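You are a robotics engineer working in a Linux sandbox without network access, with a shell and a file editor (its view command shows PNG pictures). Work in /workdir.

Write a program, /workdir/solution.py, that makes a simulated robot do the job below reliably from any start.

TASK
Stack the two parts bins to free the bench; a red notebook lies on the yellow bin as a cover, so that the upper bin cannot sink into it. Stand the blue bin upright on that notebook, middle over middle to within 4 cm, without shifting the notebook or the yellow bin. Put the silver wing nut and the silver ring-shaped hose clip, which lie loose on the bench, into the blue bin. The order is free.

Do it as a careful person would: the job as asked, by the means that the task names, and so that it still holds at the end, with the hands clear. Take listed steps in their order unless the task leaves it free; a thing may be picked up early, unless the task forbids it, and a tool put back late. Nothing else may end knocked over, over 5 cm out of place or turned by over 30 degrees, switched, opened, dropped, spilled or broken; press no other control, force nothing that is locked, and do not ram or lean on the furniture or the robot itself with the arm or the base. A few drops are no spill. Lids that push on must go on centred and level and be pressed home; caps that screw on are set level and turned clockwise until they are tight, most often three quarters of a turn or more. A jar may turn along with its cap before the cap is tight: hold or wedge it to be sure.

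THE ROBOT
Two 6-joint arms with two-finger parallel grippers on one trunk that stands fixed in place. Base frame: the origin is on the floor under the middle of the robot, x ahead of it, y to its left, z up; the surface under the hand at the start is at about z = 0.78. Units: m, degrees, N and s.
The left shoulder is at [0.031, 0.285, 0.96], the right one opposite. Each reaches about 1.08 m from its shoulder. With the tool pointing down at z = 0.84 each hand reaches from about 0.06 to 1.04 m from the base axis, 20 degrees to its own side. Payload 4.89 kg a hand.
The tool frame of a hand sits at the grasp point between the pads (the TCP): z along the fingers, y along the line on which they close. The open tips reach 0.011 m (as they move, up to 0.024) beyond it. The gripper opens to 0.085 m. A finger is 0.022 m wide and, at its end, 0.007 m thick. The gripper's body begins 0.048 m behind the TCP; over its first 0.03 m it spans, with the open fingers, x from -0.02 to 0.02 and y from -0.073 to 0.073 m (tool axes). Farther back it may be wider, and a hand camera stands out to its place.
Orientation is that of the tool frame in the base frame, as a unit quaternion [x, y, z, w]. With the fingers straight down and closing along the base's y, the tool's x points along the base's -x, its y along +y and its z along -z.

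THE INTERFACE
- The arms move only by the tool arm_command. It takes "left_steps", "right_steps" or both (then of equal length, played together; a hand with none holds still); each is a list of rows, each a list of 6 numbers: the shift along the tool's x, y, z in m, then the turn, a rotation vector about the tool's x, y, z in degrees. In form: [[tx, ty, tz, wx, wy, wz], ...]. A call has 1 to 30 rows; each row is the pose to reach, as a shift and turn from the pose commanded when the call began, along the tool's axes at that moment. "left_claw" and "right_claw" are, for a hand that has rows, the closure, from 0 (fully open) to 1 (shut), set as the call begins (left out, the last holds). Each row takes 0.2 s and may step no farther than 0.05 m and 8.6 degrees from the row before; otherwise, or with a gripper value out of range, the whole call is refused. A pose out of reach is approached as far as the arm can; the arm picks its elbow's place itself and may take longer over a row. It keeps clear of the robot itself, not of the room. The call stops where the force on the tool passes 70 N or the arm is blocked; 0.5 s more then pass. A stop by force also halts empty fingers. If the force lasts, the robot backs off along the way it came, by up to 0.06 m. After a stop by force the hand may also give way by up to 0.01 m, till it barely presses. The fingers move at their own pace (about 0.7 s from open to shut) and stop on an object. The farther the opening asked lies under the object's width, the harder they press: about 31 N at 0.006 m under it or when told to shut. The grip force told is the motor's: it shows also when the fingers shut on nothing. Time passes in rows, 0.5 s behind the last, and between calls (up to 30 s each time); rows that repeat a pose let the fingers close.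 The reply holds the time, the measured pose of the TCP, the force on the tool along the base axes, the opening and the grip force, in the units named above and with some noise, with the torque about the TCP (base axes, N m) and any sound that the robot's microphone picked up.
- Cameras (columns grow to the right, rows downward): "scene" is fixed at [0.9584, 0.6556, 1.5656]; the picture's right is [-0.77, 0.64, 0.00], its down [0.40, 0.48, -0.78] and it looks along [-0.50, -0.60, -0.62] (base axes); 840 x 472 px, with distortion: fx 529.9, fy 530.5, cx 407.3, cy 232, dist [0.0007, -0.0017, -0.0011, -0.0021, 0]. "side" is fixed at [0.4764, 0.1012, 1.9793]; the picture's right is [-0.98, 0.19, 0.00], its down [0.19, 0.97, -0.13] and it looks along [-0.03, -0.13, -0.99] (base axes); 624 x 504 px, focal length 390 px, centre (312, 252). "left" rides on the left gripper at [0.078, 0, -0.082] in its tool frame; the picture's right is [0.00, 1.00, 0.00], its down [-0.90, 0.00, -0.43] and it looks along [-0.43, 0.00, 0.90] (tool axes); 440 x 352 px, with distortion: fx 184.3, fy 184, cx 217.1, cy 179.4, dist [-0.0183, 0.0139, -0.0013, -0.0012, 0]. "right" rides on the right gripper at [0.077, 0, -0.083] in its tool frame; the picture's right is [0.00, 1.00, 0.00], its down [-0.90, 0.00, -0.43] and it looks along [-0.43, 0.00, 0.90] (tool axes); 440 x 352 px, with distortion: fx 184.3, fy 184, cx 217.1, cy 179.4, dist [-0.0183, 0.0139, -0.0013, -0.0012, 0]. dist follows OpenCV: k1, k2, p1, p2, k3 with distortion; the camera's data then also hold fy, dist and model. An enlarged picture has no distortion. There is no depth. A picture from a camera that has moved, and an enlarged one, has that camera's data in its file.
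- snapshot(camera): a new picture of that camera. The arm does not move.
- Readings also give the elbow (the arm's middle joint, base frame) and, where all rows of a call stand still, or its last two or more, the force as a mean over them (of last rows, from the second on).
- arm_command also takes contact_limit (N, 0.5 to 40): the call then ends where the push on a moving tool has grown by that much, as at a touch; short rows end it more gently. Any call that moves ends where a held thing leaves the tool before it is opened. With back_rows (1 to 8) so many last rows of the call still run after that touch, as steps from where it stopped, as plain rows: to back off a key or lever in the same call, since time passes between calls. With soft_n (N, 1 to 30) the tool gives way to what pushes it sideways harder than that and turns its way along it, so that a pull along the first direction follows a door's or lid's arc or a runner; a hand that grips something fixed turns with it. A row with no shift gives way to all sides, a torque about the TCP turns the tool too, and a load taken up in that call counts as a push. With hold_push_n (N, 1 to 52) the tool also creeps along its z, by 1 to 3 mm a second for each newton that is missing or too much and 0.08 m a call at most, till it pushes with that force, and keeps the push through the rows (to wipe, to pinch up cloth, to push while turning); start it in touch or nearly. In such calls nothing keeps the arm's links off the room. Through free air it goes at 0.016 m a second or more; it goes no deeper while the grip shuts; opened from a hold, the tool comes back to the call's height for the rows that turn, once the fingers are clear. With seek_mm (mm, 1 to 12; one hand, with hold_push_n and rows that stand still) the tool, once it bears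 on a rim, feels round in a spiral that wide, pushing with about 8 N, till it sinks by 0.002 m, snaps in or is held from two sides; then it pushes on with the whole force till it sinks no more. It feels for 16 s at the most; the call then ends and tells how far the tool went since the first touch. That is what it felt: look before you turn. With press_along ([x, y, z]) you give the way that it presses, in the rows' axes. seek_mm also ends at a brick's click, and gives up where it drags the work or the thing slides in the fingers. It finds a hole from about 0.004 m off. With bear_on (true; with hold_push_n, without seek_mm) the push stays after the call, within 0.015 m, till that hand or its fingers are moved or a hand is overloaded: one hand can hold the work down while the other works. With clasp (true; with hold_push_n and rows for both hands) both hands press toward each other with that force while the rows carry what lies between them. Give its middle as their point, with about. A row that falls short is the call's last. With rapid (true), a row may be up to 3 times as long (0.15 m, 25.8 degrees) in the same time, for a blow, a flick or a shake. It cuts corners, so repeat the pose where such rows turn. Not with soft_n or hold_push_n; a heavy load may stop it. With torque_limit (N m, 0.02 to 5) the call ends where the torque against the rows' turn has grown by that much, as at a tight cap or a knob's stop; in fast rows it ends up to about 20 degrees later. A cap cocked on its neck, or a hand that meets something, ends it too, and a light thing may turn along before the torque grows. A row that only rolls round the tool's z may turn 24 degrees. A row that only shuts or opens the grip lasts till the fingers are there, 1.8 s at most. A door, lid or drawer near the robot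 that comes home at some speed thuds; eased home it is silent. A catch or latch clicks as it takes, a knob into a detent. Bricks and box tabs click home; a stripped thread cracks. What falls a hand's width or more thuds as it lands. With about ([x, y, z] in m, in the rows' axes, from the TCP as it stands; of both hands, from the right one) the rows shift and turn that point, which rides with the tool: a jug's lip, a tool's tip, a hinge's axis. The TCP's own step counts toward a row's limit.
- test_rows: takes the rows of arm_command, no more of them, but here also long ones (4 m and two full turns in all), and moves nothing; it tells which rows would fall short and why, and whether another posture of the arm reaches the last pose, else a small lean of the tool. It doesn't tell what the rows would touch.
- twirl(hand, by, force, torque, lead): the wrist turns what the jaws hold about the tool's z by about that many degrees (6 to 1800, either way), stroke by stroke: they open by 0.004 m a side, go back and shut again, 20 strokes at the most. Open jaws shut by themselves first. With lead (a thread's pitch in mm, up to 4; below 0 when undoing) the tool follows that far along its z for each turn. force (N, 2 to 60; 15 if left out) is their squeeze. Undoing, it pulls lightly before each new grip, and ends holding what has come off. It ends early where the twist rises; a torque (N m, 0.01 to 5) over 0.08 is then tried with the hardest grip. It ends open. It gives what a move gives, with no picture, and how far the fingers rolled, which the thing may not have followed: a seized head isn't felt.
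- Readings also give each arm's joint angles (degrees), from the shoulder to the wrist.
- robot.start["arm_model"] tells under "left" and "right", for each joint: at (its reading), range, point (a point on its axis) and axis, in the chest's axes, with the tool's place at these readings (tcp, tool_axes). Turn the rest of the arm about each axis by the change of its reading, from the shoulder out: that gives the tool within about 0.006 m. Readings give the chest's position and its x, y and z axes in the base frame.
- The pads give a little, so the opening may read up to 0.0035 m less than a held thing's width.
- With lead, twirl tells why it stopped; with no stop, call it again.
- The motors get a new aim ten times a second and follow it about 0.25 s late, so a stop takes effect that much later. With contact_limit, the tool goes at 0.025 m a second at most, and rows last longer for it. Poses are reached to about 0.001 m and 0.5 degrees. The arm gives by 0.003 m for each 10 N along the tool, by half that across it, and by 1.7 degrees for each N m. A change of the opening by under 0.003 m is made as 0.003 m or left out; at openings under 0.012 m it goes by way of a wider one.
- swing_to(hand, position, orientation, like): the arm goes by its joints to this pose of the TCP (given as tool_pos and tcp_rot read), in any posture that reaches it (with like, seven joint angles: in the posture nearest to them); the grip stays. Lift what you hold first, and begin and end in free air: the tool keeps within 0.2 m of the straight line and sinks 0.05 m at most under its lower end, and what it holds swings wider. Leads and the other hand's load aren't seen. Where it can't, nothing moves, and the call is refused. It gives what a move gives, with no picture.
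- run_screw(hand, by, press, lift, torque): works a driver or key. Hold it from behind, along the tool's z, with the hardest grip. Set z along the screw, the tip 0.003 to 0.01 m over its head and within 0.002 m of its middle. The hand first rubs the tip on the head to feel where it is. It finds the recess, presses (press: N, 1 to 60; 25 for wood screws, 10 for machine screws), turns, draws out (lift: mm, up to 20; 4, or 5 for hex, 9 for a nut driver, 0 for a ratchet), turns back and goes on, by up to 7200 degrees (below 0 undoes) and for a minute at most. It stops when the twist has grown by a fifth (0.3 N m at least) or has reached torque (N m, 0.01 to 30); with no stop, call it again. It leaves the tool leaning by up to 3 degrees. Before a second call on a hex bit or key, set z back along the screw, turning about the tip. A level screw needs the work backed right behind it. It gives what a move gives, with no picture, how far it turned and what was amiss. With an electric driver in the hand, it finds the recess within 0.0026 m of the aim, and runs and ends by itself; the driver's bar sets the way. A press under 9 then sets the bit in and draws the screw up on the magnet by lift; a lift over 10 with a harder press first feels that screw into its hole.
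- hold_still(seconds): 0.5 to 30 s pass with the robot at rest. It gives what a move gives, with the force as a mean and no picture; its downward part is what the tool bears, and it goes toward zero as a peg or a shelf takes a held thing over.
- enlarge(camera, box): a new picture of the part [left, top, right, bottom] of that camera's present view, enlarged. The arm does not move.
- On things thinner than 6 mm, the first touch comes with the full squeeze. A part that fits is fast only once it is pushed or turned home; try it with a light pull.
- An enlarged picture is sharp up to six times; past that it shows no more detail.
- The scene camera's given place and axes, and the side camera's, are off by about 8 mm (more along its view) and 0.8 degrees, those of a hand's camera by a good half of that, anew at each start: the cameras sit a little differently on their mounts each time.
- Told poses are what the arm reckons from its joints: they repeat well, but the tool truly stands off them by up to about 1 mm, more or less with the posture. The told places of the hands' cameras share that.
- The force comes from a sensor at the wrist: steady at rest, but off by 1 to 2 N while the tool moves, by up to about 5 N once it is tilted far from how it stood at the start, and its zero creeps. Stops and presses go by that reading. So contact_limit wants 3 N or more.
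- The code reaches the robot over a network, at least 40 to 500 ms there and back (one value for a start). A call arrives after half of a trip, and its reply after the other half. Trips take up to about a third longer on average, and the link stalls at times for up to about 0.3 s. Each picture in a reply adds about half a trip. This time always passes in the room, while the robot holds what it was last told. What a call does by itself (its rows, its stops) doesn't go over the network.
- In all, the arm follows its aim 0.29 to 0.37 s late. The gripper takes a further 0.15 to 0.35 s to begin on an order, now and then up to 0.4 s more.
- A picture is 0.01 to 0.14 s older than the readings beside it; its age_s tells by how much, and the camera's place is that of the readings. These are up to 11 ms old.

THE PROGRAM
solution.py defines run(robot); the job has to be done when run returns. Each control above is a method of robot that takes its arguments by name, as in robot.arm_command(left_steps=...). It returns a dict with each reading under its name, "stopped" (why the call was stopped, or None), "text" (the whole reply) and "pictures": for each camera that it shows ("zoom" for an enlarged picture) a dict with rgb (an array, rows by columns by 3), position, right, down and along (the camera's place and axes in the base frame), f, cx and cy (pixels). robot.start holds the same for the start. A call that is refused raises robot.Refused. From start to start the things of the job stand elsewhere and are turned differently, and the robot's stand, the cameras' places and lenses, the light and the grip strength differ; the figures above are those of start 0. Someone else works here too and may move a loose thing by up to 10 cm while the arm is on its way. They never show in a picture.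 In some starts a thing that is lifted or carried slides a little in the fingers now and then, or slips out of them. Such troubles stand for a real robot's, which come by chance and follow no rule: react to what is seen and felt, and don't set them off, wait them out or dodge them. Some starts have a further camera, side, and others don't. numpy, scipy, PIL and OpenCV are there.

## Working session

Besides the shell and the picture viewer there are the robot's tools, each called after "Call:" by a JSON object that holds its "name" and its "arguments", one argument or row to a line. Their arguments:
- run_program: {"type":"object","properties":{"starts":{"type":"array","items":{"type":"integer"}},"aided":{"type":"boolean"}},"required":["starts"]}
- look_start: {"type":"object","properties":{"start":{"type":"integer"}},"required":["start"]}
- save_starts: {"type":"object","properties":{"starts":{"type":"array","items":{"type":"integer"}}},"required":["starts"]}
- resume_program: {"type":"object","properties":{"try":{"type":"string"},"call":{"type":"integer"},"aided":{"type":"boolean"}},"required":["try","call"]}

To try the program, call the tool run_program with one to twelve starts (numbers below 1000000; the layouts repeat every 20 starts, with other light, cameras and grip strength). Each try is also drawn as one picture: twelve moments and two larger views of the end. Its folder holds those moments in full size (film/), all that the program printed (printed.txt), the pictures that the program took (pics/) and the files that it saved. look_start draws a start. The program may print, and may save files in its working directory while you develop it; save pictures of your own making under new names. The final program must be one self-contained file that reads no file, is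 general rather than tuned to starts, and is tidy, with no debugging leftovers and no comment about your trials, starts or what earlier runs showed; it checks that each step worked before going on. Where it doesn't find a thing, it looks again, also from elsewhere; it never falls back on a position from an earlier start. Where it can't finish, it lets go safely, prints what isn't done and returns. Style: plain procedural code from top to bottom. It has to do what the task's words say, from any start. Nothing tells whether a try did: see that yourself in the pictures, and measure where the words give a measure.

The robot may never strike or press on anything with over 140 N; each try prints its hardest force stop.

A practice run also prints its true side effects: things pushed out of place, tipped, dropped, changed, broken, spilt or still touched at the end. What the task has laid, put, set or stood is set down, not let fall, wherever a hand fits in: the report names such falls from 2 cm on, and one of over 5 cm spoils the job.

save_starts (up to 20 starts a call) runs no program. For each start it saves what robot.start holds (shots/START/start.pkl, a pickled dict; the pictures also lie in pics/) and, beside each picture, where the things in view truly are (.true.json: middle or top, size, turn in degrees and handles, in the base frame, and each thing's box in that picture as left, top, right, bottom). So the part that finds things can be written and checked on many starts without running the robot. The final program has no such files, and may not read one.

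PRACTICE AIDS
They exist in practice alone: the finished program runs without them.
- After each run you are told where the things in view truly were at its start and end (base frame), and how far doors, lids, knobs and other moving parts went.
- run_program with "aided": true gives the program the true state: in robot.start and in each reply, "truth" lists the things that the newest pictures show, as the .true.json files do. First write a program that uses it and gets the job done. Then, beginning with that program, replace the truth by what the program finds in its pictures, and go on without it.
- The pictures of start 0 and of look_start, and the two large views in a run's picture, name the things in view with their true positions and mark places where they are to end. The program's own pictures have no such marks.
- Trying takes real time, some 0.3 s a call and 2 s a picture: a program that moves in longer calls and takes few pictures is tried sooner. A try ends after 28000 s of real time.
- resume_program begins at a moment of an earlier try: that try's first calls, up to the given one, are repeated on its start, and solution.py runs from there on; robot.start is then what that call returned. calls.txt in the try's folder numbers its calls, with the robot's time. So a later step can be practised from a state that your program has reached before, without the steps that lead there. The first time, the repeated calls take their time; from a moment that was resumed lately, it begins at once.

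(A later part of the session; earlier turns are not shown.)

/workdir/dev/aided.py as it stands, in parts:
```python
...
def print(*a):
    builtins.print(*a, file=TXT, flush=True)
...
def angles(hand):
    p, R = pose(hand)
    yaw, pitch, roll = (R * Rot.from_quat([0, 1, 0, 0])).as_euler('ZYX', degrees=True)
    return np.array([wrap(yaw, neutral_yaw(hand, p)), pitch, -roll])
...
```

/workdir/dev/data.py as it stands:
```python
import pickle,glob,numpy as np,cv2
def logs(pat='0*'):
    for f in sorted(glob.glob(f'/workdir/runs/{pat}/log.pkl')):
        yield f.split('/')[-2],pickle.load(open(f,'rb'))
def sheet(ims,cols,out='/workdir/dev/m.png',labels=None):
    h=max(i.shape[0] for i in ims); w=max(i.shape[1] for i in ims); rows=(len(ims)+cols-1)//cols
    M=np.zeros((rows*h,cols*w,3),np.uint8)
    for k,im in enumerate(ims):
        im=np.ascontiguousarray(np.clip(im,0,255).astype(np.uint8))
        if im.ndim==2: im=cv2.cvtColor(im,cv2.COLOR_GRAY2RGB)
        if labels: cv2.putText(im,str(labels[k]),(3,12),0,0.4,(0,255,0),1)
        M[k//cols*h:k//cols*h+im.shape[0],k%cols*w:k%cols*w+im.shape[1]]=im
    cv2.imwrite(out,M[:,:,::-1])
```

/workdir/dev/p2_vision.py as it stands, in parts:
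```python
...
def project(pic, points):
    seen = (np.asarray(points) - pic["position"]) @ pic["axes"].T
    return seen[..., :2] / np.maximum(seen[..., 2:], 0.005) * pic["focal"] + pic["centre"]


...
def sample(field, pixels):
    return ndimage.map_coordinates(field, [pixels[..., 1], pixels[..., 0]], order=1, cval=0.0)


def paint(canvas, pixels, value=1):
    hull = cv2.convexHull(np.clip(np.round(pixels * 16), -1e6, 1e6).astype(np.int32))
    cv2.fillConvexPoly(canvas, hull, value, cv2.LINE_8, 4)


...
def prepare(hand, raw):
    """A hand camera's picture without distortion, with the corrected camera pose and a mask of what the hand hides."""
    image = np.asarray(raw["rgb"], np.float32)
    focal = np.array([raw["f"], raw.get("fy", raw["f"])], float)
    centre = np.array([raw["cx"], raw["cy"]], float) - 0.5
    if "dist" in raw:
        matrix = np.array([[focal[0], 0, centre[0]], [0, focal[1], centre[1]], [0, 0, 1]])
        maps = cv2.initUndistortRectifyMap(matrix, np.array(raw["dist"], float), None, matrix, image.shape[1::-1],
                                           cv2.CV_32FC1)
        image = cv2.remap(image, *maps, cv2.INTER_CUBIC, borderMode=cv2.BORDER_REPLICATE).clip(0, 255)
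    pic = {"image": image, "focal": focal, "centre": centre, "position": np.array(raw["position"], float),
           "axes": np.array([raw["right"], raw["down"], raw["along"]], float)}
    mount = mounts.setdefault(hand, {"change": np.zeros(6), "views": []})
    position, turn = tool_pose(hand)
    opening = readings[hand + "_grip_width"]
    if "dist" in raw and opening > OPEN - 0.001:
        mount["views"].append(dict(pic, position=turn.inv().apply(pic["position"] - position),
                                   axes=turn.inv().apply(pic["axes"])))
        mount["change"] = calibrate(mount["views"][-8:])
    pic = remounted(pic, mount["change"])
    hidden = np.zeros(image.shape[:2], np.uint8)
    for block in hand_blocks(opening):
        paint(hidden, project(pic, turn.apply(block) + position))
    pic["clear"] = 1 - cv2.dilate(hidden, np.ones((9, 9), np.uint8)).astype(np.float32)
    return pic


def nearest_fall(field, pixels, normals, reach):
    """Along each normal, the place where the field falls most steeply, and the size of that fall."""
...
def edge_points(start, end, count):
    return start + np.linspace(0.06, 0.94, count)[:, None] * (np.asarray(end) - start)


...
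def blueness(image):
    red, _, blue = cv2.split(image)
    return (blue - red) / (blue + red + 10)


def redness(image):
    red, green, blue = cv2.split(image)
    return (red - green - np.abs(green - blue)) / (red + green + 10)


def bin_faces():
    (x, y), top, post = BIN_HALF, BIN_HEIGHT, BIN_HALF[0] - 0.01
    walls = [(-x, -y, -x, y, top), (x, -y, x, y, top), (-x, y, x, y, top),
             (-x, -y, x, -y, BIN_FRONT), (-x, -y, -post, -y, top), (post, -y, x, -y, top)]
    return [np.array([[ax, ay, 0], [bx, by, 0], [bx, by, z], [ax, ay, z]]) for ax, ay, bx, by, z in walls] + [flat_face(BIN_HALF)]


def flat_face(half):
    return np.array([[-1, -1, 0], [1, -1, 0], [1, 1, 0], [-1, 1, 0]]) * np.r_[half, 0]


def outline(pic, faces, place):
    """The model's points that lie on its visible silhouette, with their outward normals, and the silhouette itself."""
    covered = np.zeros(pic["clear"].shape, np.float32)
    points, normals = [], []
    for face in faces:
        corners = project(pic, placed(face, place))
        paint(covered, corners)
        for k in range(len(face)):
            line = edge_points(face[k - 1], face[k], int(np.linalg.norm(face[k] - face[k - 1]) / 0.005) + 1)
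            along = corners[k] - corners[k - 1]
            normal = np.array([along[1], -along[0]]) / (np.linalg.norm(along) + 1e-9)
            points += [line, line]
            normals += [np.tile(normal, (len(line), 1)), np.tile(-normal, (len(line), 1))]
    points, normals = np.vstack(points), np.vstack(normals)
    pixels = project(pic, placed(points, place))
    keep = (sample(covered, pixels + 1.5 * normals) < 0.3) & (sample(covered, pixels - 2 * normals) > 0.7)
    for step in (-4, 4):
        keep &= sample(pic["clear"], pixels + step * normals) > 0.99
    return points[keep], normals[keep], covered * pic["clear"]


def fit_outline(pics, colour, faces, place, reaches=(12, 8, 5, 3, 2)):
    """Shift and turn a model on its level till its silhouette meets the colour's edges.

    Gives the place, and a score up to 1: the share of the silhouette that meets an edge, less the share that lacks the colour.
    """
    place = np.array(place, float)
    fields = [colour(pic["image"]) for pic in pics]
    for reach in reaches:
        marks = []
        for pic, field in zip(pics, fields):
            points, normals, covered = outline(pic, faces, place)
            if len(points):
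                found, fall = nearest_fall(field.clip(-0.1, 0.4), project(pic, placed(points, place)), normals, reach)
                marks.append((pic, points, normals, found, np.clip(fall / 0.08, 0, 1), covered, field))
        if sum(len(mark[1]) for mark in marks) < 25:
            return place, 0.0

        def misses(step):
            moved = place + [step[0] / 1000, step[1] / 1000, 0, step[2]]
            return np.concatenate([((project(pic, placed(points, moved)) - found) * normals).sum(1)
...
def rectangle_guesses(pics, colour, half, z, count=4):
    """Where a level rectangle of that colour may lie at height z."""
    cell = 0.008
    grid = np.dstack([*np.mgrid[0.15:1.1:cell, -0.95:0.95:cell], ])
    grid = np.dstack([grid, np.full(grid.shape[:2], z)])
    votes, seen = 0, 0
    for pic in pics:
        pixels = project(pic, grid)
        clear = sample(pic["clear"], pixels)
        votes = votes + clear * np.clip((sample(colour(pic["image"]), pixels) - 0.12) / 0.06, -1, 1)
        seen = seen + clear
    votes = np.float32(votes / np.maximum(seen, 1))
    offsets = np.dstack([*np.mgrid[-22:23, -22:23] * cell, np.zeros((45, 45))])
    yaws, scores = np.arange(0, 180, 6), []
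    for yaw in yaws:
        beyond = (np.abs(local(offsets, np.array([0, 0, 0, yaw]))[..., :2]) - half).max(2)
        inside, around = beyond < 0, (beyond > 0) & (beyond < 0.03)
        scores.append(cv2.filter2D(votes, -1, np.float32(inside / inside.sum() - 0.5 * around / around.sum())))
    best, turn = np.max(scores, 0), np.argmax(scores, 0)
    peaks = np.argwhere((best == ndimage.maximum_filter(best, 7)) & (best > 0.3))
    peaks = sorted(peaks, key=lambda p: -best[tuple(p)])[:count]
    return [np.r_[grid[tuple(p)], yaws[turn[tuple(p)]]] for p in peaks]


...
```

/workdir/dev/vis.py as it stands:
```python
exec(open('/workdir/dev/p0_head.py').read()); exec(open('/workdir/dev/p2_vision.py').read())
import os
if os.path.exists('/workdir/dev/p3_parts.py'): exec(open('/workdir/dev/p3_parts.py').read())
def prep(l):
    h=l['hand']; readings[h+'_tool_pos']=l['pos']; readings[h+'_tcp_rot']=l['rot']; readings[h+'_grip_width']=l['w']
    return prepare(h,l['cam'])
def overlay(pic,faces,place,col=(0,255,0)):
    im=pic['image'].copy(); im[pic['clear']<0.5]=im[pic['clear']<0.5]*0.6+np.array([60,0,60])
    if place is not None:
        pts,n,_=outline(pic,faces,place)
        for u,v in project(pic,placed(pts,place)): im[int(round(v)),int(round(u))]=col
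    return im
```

View /workdir/dev/m.png

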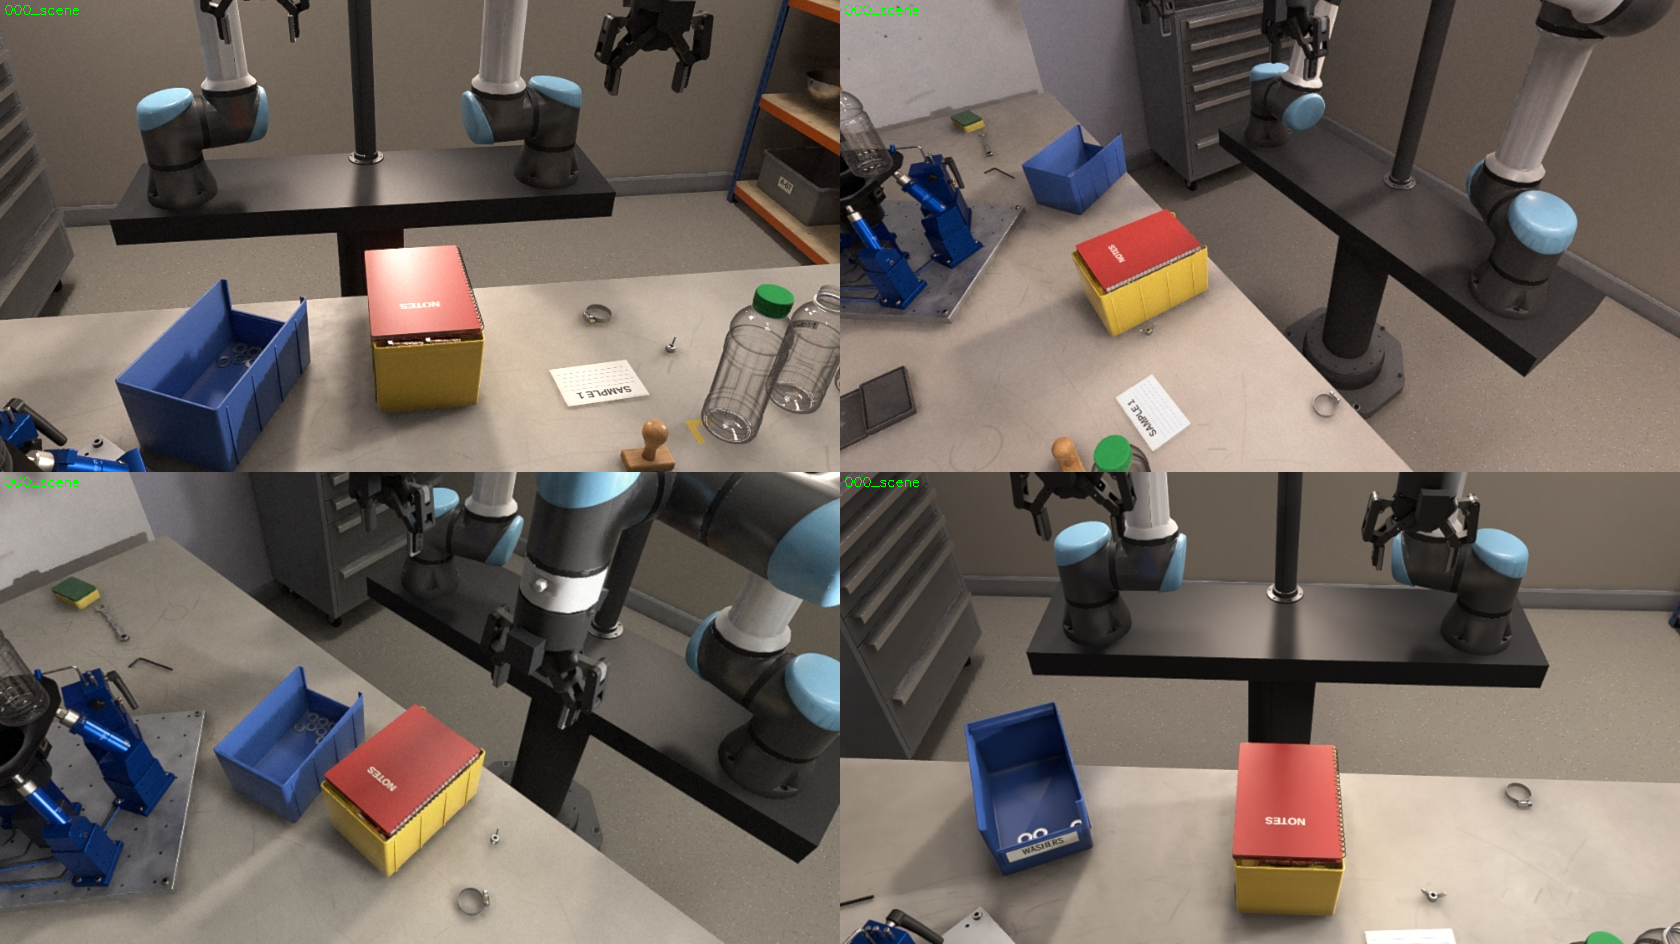

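```bash
cd /workdir/dev && cat > p0_head.py <<'E'
"""Stand the blue bin on the notebook that covers the yellow bin, then put the wing nut and the hose clip into it.

Lengths are in m, angles in degrees, positions in the base frame.  The place of a thing is (x, y, z of its foot, yaw).
A hand's attitude is (yaw, pitch): at (0, 0) the fingers point down and the camera is on the robot's side; a negative
pitch leans the wrist toward the camera's side.  Everything is found with the two hand cameras.
"""
import cv2
import numpy as np
from scipy import ndimage
from scipy.optimize import least_squares
from scipy.spatial.transform import Rotation

UP = np.array([0.0, 0.0, 1.0])
FINGERS_DOWN = Rotation.from_quat([0, 1, 0, 0])
SIDE = {"left": 1, "right": -1}
OTHER = {"left": "right", "right": "left"}
ARM_BASE = {hand: np.array([0.06, 0.42 * side, 0.96]) for hand, side in SIDE.items()}
PARKED = {hand: np.array([0.45, 0.45 * side, 1.2]) for hand, side in SIDE.items()}
CAMERA_PLACE = np.array([0.077, 0.0, -0.082])
OPEN = 0.085
WRIST_RANGE = 165

BENCH = 0.78
BIN_HALF = np.array([0.075, 0.1175])
BIN_HEIGHT = 0.125
BIN_FRONT = 0.065
BIN_FLOOR = 0.004
BOOK_HALF = np.array([0.075, 0.105])
BOOK_TOP = BENCH + BIN_HEIGHT + 0.013
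STACK_TOP = BOOK_TOP + BIN_HEIGHT
TRAVEL_HEIGHT = STACK_TOP + 0.055

readings = {}
mounts = {}


# ---------------------------------------------------------------- geometry

def unit(angle):
    return np.array([np.cos(np.radians(angle)), np.sin(np.radians(angle)), 0.0])


def heading(vector):
    return np.degrees(np.arctan2(vector[1], vector[0]))


def wrap(angle, about=0.0, period=360.0):
    return about + (angle - about + period / 2) % period - period / 2


def at_height(point, z):
    return np.array([point[0], point[1], z])


def apart(a, b):
    return float(np.hypot(a[0] - b[0], a[1] - b[1]))


def placed(points, place):
    """Points of a thing's own frame in the base frame."""
    return points @ np.array([unit(place[3]), unit(place[3] + 90), UP]) + place[:3]


def local(points, place):
    """Points of the base frame in a thing's own frame."""
    return (points - place[:3]) @ np.array([unit(place[3]), unit(place[3] + 90), UP]).T


def disc(radius, z, count=16):
    return np.array([radius * unit(angle) + z * UP for angle in np.arange(count) * 360 / count])


def block(xs, ys, zs):
    return np.array([[x, y, z] for x in xs for y in ys for z in zs])


def gap_to(points, box):
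    """Each point's distance from a box that stands on the bench, given as (place, half sizes, top); negative inside."""
    place, half, top = box
    beyond = np.c_[np.abs(local(points, place)[:, :2]) - half, points[:, 2] - top]
    return np.linalg.norm(np.maximum(beyond, 0), axis=1) + np.minimum(beyond.max(1), 0)


# ---------------------------------------------------------------- the arm and the hand

def attitude(yaw, pitch=0.0, roll=0.0):
    return Rotation.from_euler("ZYX", [yaw, pitch, roll], degrees=True) * FINGERS_DOWN


def tool_pose(hand):
    return np.array(readings[hand + "_tool_pos"], float), Rotation.from_quat(readings[hand + "_tcp_rot"])


def grip_width(hand):
    return readings[hand + "_grip_width"]


def neutral_yaw(hand, point):
    """The yaw in the middle of the wrist's range when the hand is at the point."""
    aside = np.degrees(np.arcsin(0.127 / apart(point, ARM_BASE[hand])))
    return heading(point - ARM_BASE[hand]) + SIDE[hand] * aside


def wrist_twist(hand, point, yaw):
    return abs(wrap(yaw - neutral_yaw(hand, point)))


def wrist_joints(hand, point, turn):
    """The three corners of the wrist, from the hand to the end of the forearm."""
    along = turn.apply(UP)
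    first = point - 0.242 * along
    across = unit(neutral_yaw(hand, first) + 90)
    ahead = np.cross(along, across)
    second = first - 0.1 * ahead / np.linalg.norm(ahead)
    return np.array([first, second, second + 0.127 * SIDE[hand] * across])


def in_reach(hand, point, turn):
    return np.linalg.norm(wrist_joints(hand, point, turn)[2] - ARM_BASE[hand]) < 0.797


def finger_reach(opening):
    """How far the finger tips stand beyond the TCP."""
    return 0.024 - 8.7 * (opening / 2 - 0.004) ** 2


def hand_blocks(opening):
    """The gripper as convex blocks in the tool frame: pads, finger links with knuckles, and palm."""
    tip, half = finger_reach(opening), opening / 2
    knuckle = 0.064 + 0.13 * opening
    outlines = [(0.011, [(half, tip), (half + 0.008, tip), (half + 0.015, tip - 0.015), (half + 0.015, tip - 0.038),
                         (half, tip - 0.038)]),
                (0.018, [(half + 0.004, tip - 0.035), (half + 0.033, tip - 0.035), (knuckle, -0.055), (knuckle, -0.09),
                         (0.008, -0.07), (0.008, -0.052)]),
                (0.036, [(0.0, -0.066), (0.03, -0.066), (0.04, -0.085), (0.0, -0.085)])]
    return [np.array([[x, side * y, z] for x in (-depth, depth) for y, z in outline])
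            for depth, outline in outlines for side in (1, -1)]


def hand_surface(opening):
    """Points on the gripper, its camera and the wrist's barrel, in the tool frame."""
    camera = block(np.linspace(-0.06, 0.103, 7), (-0.022, 0.022), (-0.07, -0.122))
    return np.vstack(hand_blocks(opening) + [camera] + [disc(0.042, z) for z in (-0.075, -0.13, -0.18, -0.24)])


def clearance(hand, point, turn, surface, boxes):
    """The least gap between the hand or wrist and any of the boxes."""
    points, joints = turn.apply(surface) + point, wrist_joints(hand, point, turn)
    return min(min(gap_to(points, box).min(), gap_to(joints, box).min() - 0.06) for box in boxes)


E
cat > p1_motion.py <<'E'
# ---------------------------------------------------------------- moving

def command(robot, hand, rows, opening=None, **limits):
    order = {hand + "_steps": [[float(value) for value in row] for row in rows]}
    if opening is not None:
        order[hand + "_claw"] = float(np.clip(1 - opening / OPEN, 0, 1))
    readings.update(robot.arm_command(**order, **limits))
    return readings["stopped"]


def set_fingers(robot, hand, opening):
    command(robot, hand, np.zeros((2, 6)), opening)
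    return grip_width(hand)


def move(robot, hand, point, angles=None, opening=None, step=0.045, pivot=(0, 0, 0), **limits):
    """Move the tool to the point and attitude, easing in and out; tells whether it got there.

    The pivot, a point of the tool frame, goes in a straight line.
    """
    position, turn = tool_pose(hand)
    first = (turn * FINGERS_DOWN).as_euler("ZYX", degrees=True)
    first[0] = wrap(first[0], neutral_yaw(hand, position))
    last = first if angles is None else np.array([wrap(angles[0], neutral_yaw(hand, point)), angles[1], 0])
    start, end = position + turn.apply(pivot), point + attitude(*last).apply(pivot)
    swing = np.abs(last - first).sum()
    least = max((np.linalg.norm(end - start) + np.radians(swing) * np.linalg.norm(pivot)) / step, swing / 7.5, 0.1)
    legs = int(np.ceil(least / 20))
    count = int(np.ceil(1.25 * least / legs))
    speeds = np.minimum(np.minimum(np.arange(1, count + 1), np.arange(count, 0, -1)), max(1, count / 5))
    for leg in range(legs):
        position, turn = tool_pose(hand)
        rows = []
        for share in (leg + np.cumsum(speeds) / speeds.sum()) / legs:
            aim_turn = attitude(*(first + share * (last - first)))
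            aim = start + share * (end - start) - aim_turn.apply(pivot)
            rows.append(np.r_[turn.inv().apply(aim - position), (turn.inv() * aim_turn).as_rotvec(degrees=True)])
        if command(robot, hand, rows, opening, **limits):
            return False
        position, turn = tool_pose(hand)
        if np.linalg.norm(position - aim) > 0.004 or np.degrees((turn.inv() * aim_turn).magnitude()) > 3:
            return False
    return True


def rise(robot, hand, z=TRAVEL_HEIGHT, **options):
    position = tool_pose(hand)[0]
    return position[2] > z - 0.005 or move(robot, hand, at_height(position, z), **options)


def back_off(robot, hand, distance, **options):
    position, turn = tool_pose(hand)
    return move(robot, hand, position - distance * turn.apply(UP), **options)


def park(robot, hand):
    if np.linalg.norm(tool_pose(hand)[0] - PARKED[hand]) > 0.01:
        rise(robot, hand)
        move(robot, hand, PARKED[hand], (0, 0), OPEN)


def travel(robot, hand, point, angles, opening):
    """Take an empty hand to the point over the top of everything, with the other hand out of the way."""
    park(robot, OTHER[hand])
    rise(robot, hand)
    return (move(robot, hand, at_height(point, max(point[2], TRAVEL_HEIGHT)), angles, opening)
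            and (point[2] >= TRAVEL_HEIGHT or move(robot, hand, point, angles)))


def let_go(robot, hand, by):
    """Open the fingers by so much and draw the hand straight up."""
    set_fingers(robot, hand, grip_width(hand) + by)
    rise(robot, hand, step=0.025)


def put_down(robot, hand):
    """Lower what the hand holds till it rests on something, and leave it there."""
    move(robot, hand, at_height(tool_pose(hand)[0], BENCH + 0.015), contact_limit=5)
    let_go(robot, hand, 0.02)


E
python3 - <<'E'
s=open('p2_vision.py').read()
s=s.replace('opening = readings[hand + "_grip_width"]','opening = grip_width(hand)')
s=s.replace('''    grid = np.dstack([*np.mgrid[0.15:1.1:cell, -0.95:0.95:cell], ])
    grid = np.dstack([grid, np.full(grid.shape[:2], z)])
''','''    xs, ys = np.mgrid[0.15:1.1:cell, -0.95:0.95:cell]
    grid = np.dstack([xs, ys, np.full(xs.shape, z)])
''')
a=s.index('def outline(')
s=s[:a]+'''def outline(pic, faces, place):
    """The model's points that lie on its visible silhouette, their outward normals, and the silhouette itself."""
    covered = np.zeros(pic["clear"].shape, np.float32)
    points, normals = [], []
    for face in faces:
        corners = project(pic, placed(face, place))
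        paint(covered, corners)
        for k in range(len(face)):
            line = edge_points(face[k - 1], face[k], int(np.linalg.norm(face[k] - face[k - 1]) / 0.005) + 1)
            along = corners[k] - corners[k - 1]
            normal = np.array([along[1], -along[0]]) / (np.linalg.norm(along) + 1e-9)
            points += [line, line]
            normals += [np.tile(normal, (len(line), 1)), np.tile(-normal, (len(line), 1))]
    points, normals = np.vstack(points), np.vstack(normals)
    pixels = project(pic, placed(points, place))
    keep = (sample(covered, pixels + 1.5 * normals) < 0.3) & (sample(covered, pixels - 2 * normals) > 0.7)
    for step in (-4, 4):
        keep &= sample(pic["clear"], pixels + step * normals) > 0.99
    return points[keep], normals[keep], covered * pic["clear"]


def fit_outline(pic, field, faces, place):
    """Shift and turn a model on its level till its silhouette meets the edges of a colour field.

    Gives the place and a score: the share of the silhouette's edge that is met, less the share of its area that lacks
    the colour.
    """
    for reach in (12, 8, 5, 3, 2):
        points, normals, covered = outline(pic, faces, place)
        if len(points) < 25:
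            return place, 0.0
        found, fall = nearest_fall(field.clip(-0.1, 0.4), project(pic, placed(points, place)), normals, reach)
        weight = np.clip(fall / 0.08, 0, 1)

        def stepped(step):
            return place + [step[0] / 1000, step[1] / 1000, 0, step[2]]

        def misses(step):
            return ((project(pic, placed(points, stepped(step))) - found) * normals).sum(1)

        step = least_squares(lambda s: np.r_[weight * misses(s), 0.05 * s], np.zeros(3), loss="cauchy",
                             f_scale=reach / 3).x
        met = np.mean((np.abs(misses(step)) < 2) & (weight > 0.4))
        place = stepped(step)
    return place, met - (covered * (field < 0.08)).sum() / covered.sum()


def rectangle_guesses(pic, field, half, z):
    """Where a level rectangle of the field's colour may lie at height z, as (x, y, yaw)."""
    cell = 0.008
    xs, ys = np.mgrid[0.15:1.1:cell, -0.95:0.95:cell]
    pixels = project(pic, np.dstack([xs, ys, np.full(xs.shape, z)]))
    votes = np.float32(sample(pic["clear"], pixels) * np.clip((sample(field, pixels) - 0.12) / 0.06, -1, 1))
    offsets = np.dstack([*np.mgrid[-22:23, -22:23] * cell, np.zeros((45, 45))])
    yaws, scores = np.arange(0, 180, 6), []
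    for yaw in yaws:
        beyond = (np.abs(local(offsets, np.array([0, 0, 0, yaw]))[..., :2]) - half).max(2)
        inside, around = beyond < 0, (beyond > 0) & (beyond < 0.03)
        scores.append(cv2.filter2D(votes, -1, np.float32(inside / inside.sum() - 0.5 * around / around.sum())))
    best, turn = np.max(scores, 0), np.argmax(scores, 0)
    peaks = zip(*np.nonzero((best == ndimage.maximum_filter(best, 7)) & (best > 0.3)))
    return [(xs[peak], ys[peak], yaws[turn[peak]]) for peak in sorted(peaks, key=lambda peak: -best[peak])[:4]]


def best_fit(pic, field, faces, guesses):
    fits = [fit_outline(pic, field, faces, np.array(guess, float)) for guess in guesses]
    place, score = max(fits, key=lambda fit: fit[1], default=(None, 0))
    return place if score > 0.55 else None


def spot_notebook(pic):
    field = redness(pic["image"])
    guesses = [(x, y, BOOK_TOP, yaw) for x, y, yaw in rectangle_guesses(pic, field, BOOK_HALF, BOOK_TOP)]
    return best_fit(pic, field, [flat_face(BOOK_HALF)], guesses)


def spot_bin(pic, level=BENCH):
    """The blue bin standing at that level; its open front is on the side of its own -y."""
    field = blueness(pic["image"])
    guesses = [(x, y, level, yaw + turn) for x, y, yaw in rectangle_guesses(pic, field, BIN_HALF, level + 0.1)
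               for turn in (0, 180)]
    return best_fit(pic, field, bin_faces(), guesses)


def follow_bin(pic, place):
    """The blue bin, if it stands at or close to that place."""
    return best_fit(pic, blueness(pic["image"]), bin_faces(), [place])


'''
open('p2_vision.py','w').write(s)
E
cat > t1.py <<'E'
from data import *; from vis import *; import time
import vis
np.set_printoptions(precision=1,suppress=True,linewidth=200)
ims=[];lab=[]
rng=np.random.default_rng(0)
for n,L in logs('00[56]*'):
    mounts.clear(); out=[]
    for l in L:
        tag=l['tag']
        if 'zoom' in tag or tag=='tile': continue
        pic=prep(l); T=l['truth']
        if tag in('binpre','stack','over wing nut','over hose clip','after wing nut','after hose clip'):
            t=T['bin of washers']; lev=BENCH if tag=='binpre' else BOOK_TOP
            g=np.r_[t['centre'][:2]+rng.uniform(-0.007,0.007,2),lev,t['yaw']+rng.uniform(-2,2)]
            p,s=fit_outline(pic,blueness(pic['image']),bin_faces(),g)
            tp=np.r_[t['centre'][:2],lev,t['yaw']]
            out.append(f"{tag[:6]} {np.r_[local(p[:3],tp)[:2]*1000,wrap(p[3]-t['yaw'])]} {s:.2f}")
            if '006' in n and len(ims)<12 and tag[:4] in('binp','over'): ims.append(overlay(pic,bin_faces(),p)); lab.append(n+tag)
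    print(n,' | '.join(out))
sheet(ims,4,labels=lab)
E
sed -i 's/^if os.path.exists.*$/exec(open("\/workdir\/dev\/p3_parts.py").read())/' vis.py; python3 t1.py
```

```text
005_start2 binpre [-1.2 -1.3  0.3] 0.83 | stack [0.1 0.1 0.2] 0.89 | stack [0.2 0.4 0.1] 0.91
005_start4 binpre [1.3 1.  0.3] 0.86 | stack [-0.4  0.1 -0.7] 0.84 | stack [-0.4  2.6 -0.4] 0.85 | stack [ 1.   1.3 -0.1] 0.89 | over w [ -0.1 -10.1   0.6] 0.86 | over w [ 0.3  0.5 -0. ] 0.50 | after  [-0.4  0.8 -0. ] 0.53 | over h [-0.4  2.4 -0. ] 0.70 | after  [-0.2  2.3 -0. ] 0.73
005_start7 binpre [-0.   1.1 -0.1] 0.90 | stack [ 1.5 -1.9 -0.1] 0.86 | stack [ 0.9 -1.3 -0.1] 0.85
006_start1 binpre [-0.8  1.1  0.8] 0.63 | stack [3.3 2.6 0.7] 0.92 | stack [ 0.5 -1.   0.5] 0.89 | over w [ 4.9 -2.3 -0.2] 0.00 | over w [-1.4 -1.1  0.1] 0.43 | after  [ 0.1 -1.   0.6] 0.84 | over h [-1.3  0.6  0.2] 0.64 | after  [ 0.2 -1.3  0.3] 0.87
006_start12 binpre [0.3 1.1 0.4] 0.80 | stack [5.1 3.4 0.2] 0.86 | stack [ 2.2 -0.5  0. ] 0.84 | over w [ 0.8 -1.3  1. ] 0.43 | after  [ 2.4 -0.7  0.1] 0.74 | over h [ 0.   1.4 -0.1] 0.66 | after  [ 2.3 -0.5  0.2] 0.79
006_start17 binpre [ 0.2 -3.8 -0.3] 0.85 | stack [-4.2 -4.8 -0.1] 0.92 | stack [-0.9 -1.3  0.1] 0.88 | over w [-0.9 -5.  -0.2] 0.44 | after  [-1.  -1.1  0.1] 0.82 | over h [ 2.3  1.5 -0.2] 0.58 | after  [-1.  -1.4  0.1] 0.81
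006_start2 binpre [-0.5 -1.3  0.2] 0.87 | stack [-3.  -3.2  0.6] 0.91 | stack [-0.2 -0.3  0.2] 0.96 | over w [-5.8  0.7 -0. ] 0.82 | over w [2.5 2.7 0.5] 0.48 | after  [ 0.3 -0.1  0.3] 0.94 | over h [2.4 0.5 0.4] 0.56 | after  [-1.   0.1  0.6] 0.90
006_start3 binpre [ 3.3 -4.6  0.2] 0.84 | stack [4.2 8.4 0.4] 0.86 | stack [-1.1  1.7 -0.6] 0.84 | over w [ 1.1 -0.3  0. ] 0.43 | after  [-1.   0.9 -0.5] 0.75 | over h [-1.3  2.2 -0.3] 0.69 | after  [0.3 0.6 0.2] 0.78
006_start7 binpre [0.4 1.6 0.4] 0.88 | stack [1.4 2.6 0.7] 0.66 | stack [ 1.4 -4.5  0.7] 0.81 | over w [ 2.3 -2.7  0.7] 0.45 | after  [-0.7 -4.8  0.9] 0.59 | over h [-1.3 -0.2  0.8] 0.56 | after  [ 1.1 -4.4  0.7] 0.53
```

View /workdir/dev/m.png

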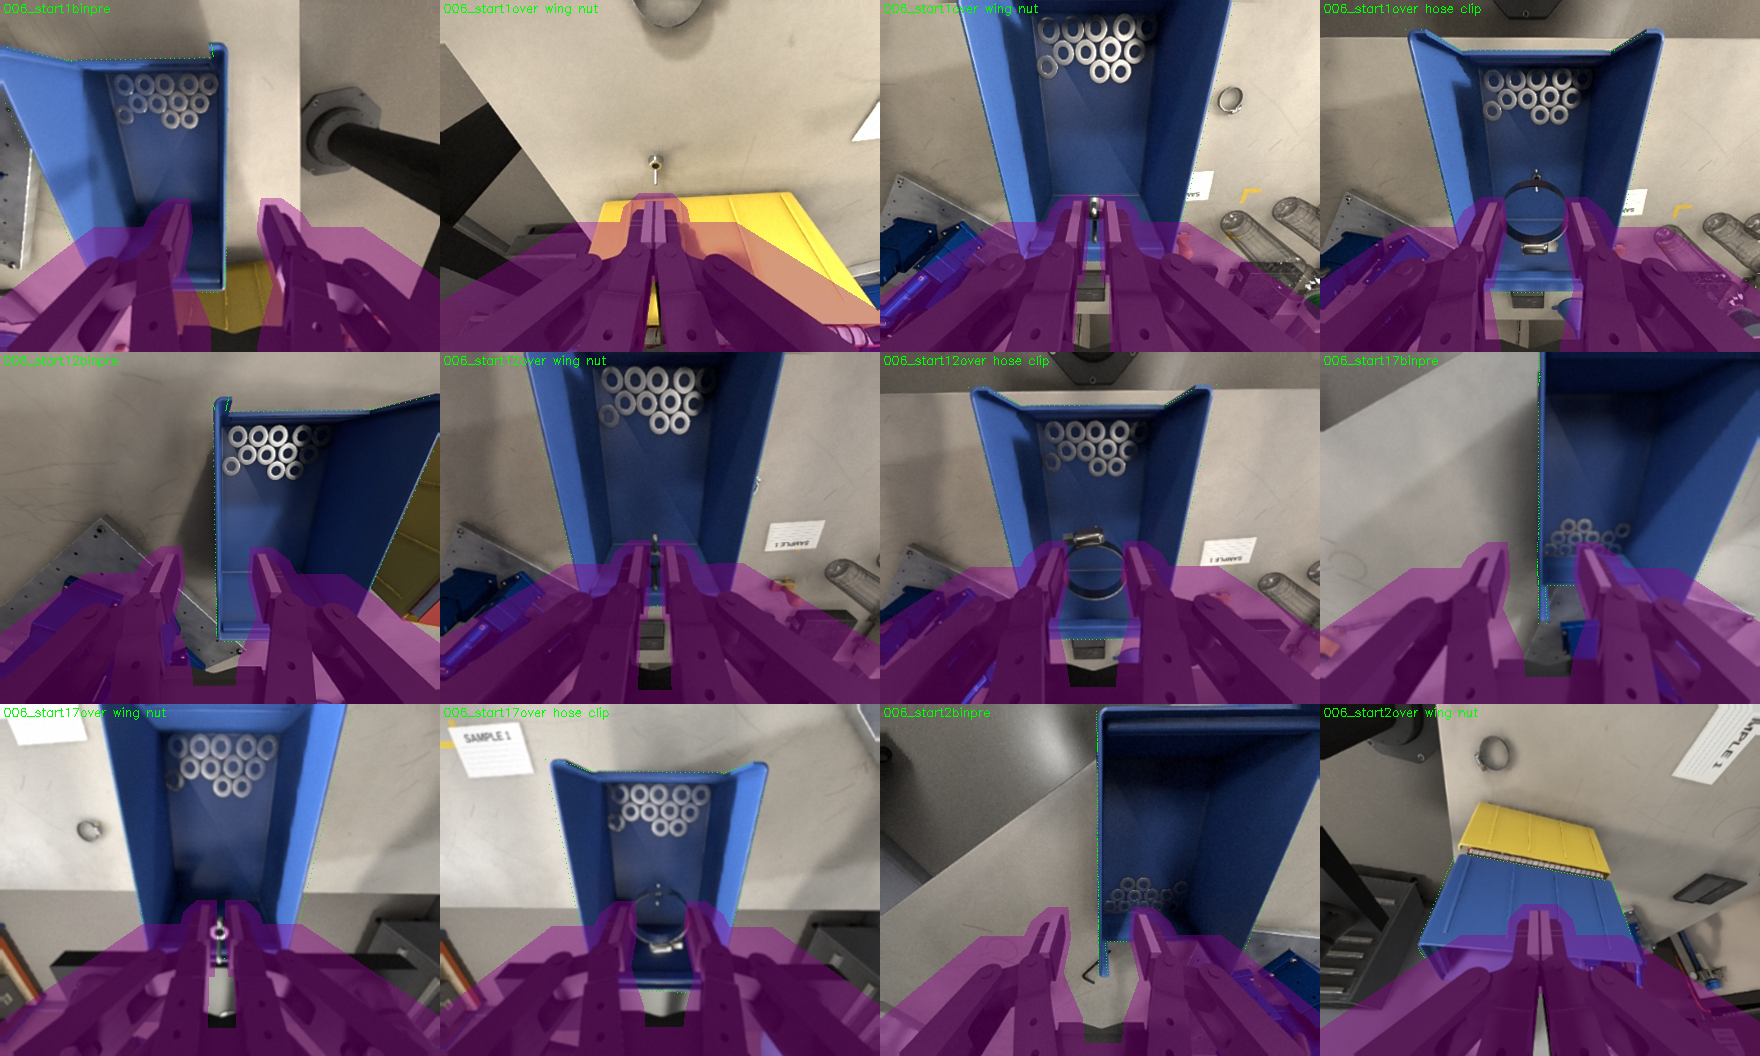

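```bash
cd /workdir/dev && python3 - <<'E'
s=open('p2_vision.py').read()
a=s.index('def fit_outline('); b=s.index('def rectangle_guesses')
s=s[:a]+'''def fit_outline(pic, field, faces, place):
    """Shift and turn a model on its level till its silhouette meets the edges of a colour field.

    Gives the place and a score: the share of the silhouette's edge that is met, less the share of its area that lacks
    the colour.  Blur moves a colour's edge inward, so that inset (pixels) is fitted along.
    """
    inset = 0.0
    for reach in (12, 8, 5, 3, 2):
        points, normals, covered = outline(pic, faces, place)
        if len(points) < 25:
            return place, 0.0
        expected = project(pic, placed(points, place)) - inset * normals
        found, fall = nearest_fall(field.clip(-0.1, 0.4), expected, normals, reach)
        weight = np.clip(fall / 0.08, 0, 1)

        def stepped(step):
            return place + [step[0] / 1000, step[1] / 1000, 0, step[2]]

        def misses(step):
            return ((project(pic, placed(points, stepped(step))) - found) * normals).sum(1) - step[3]

        step = least_squares(lambda s: np.r_[weight * misses(s), 0.05 * s[:3]], np.zeros(4), loss="cauchy",
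                             f_scale=reach / 3, bounds=([-np.inf] * 3 + [-1], [np.inf] * 3 + [3])).x
        met = np.mean((np.abs(misses(step)) < 2) & (weight > 0.4))
        place, inset = stepped(step), step[3]
    return place, met - (covered * (field < 0.08)).sum() / covered.sum()


'''+s[b:]
open('p2_vision.py','w').write(s)
E
python3 t1.py
```

```text
005_start2 binpre [-1.8 -2.6  0.3] 0.89 | stack [-0.8 -2.   0.2] 0.86 | stack [-0.7 -1.5  0.2] 0.84
005_start4 binpre [2.  0.5 0.2] 0.86 | stack [ 0.3  1.3 -0.4] 0.80 | stack [ 0.   2.  -0.3] 0.87 | stack [0.6 2.1 0.1] 0.84 | over w [-0.2 -5.1  0. ] 0.86 | over w [ 1.2  2.6 -0.1] 0.90 | after  [ 0.6  2.8 -0.1] 0.91 | over h [ 0.8  1.5 -0.2] 0.88 | after  [ 0.9  1.4 -0.2] 0.83
005_start7 binpre [-0.   0.8  0.1] 0.89 | stack [ 2.4 -2.8 -0.1] 0.87 | stack [ 1.8 -2.1 -0.1] 0.87
006_start1 binpre [-2.2 -0.3  0.9] 0.77 | stack [2.4 1.8 0.6] 0.92 | stack [0.3 0.4 0.3] 0.88 | over w [ 4.9 -2.3 -0.2] 0.00 | over w [-0.4  1.   0. ] 0.90 | after  [-0.2  0.6  0.2] 0.89 | over h [-0.2 -0.3  0.1] 0.84 | after  [-0.2  0.1  0.2] 0.89
006_start12 binpre [0.6 0.9 0.5] 0.80 | stack [3.6 1.8 0.2] 0.89 | stack [ 1.6  1.2 -0.1] 0.88 | over w [ 1.1  1.5 -0.2] 0.89 | after  [ 1.4  1.2 -0.1] 0.89 | over h [ 1.2  0.3 -0.2] 0.84 | after  [ 1.5  1.2 -0. ] 0.89
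006_start17 binpre [-1.7 -6.7 -0.4] 0.93 | stack [-2.6 -3.8 -0.2] 0.96 | stack [-0.4 -3.9 -0.5] 0.97 | over w [ 0.7 -1.9 -0.3] 0.92 | after  [-0.2 -3.8 -0.4] 0.96 | over h [ 0.5 -0.3 -0. ] 0.87 | after  [-0.1 -4.3 -0.4] 0.96
006_start2 binpre [-1.7 -2.9  0.1] 0.93 | stack [-1.5 -2.2  0.6] 0.94 | stack [-0.7 -2.   0.3] 0.96 | over w [0.1 1.5 0.2] 0.77 | over w [1.5 4.8 0.6] 0.94 | after  [-0.3 -1.9  0.3] 0.95 | over h [ 1.4 -0.6  0.6] 0.88 | after  [-0.4 -1.8  0.4] 0.95
006_start3 binpre [ 4.5 -3.8  0.2] 0.96 | stack [2.8 6.8 0.4] 0.88 | stack [-0.4  3.5 -0.1] 0.90 | over w [-0.2  2.8 -0.3] 0.91 | after  [-0.2  2.9 -0.2] 0.90 | over h [-0.1  1.  -0.3] 0.86 | after  [-0.4  2.2 -0.1] 0.91
006_start7 binpre [0.6 1.8 0.3] 0.90 | stack [-0.5  0.   0.9] 0.85 | stack [ 0.3 -2.2  0.8] 0.86 | over w [0.9 0.2 0.8] 0.87 | after  [ 0.4 -2.4  0.8] 0.86 | over h [ 0.5 -1.7  0.5] 0.82 | after  [-0.  -1.9  0.8] 0.86
```

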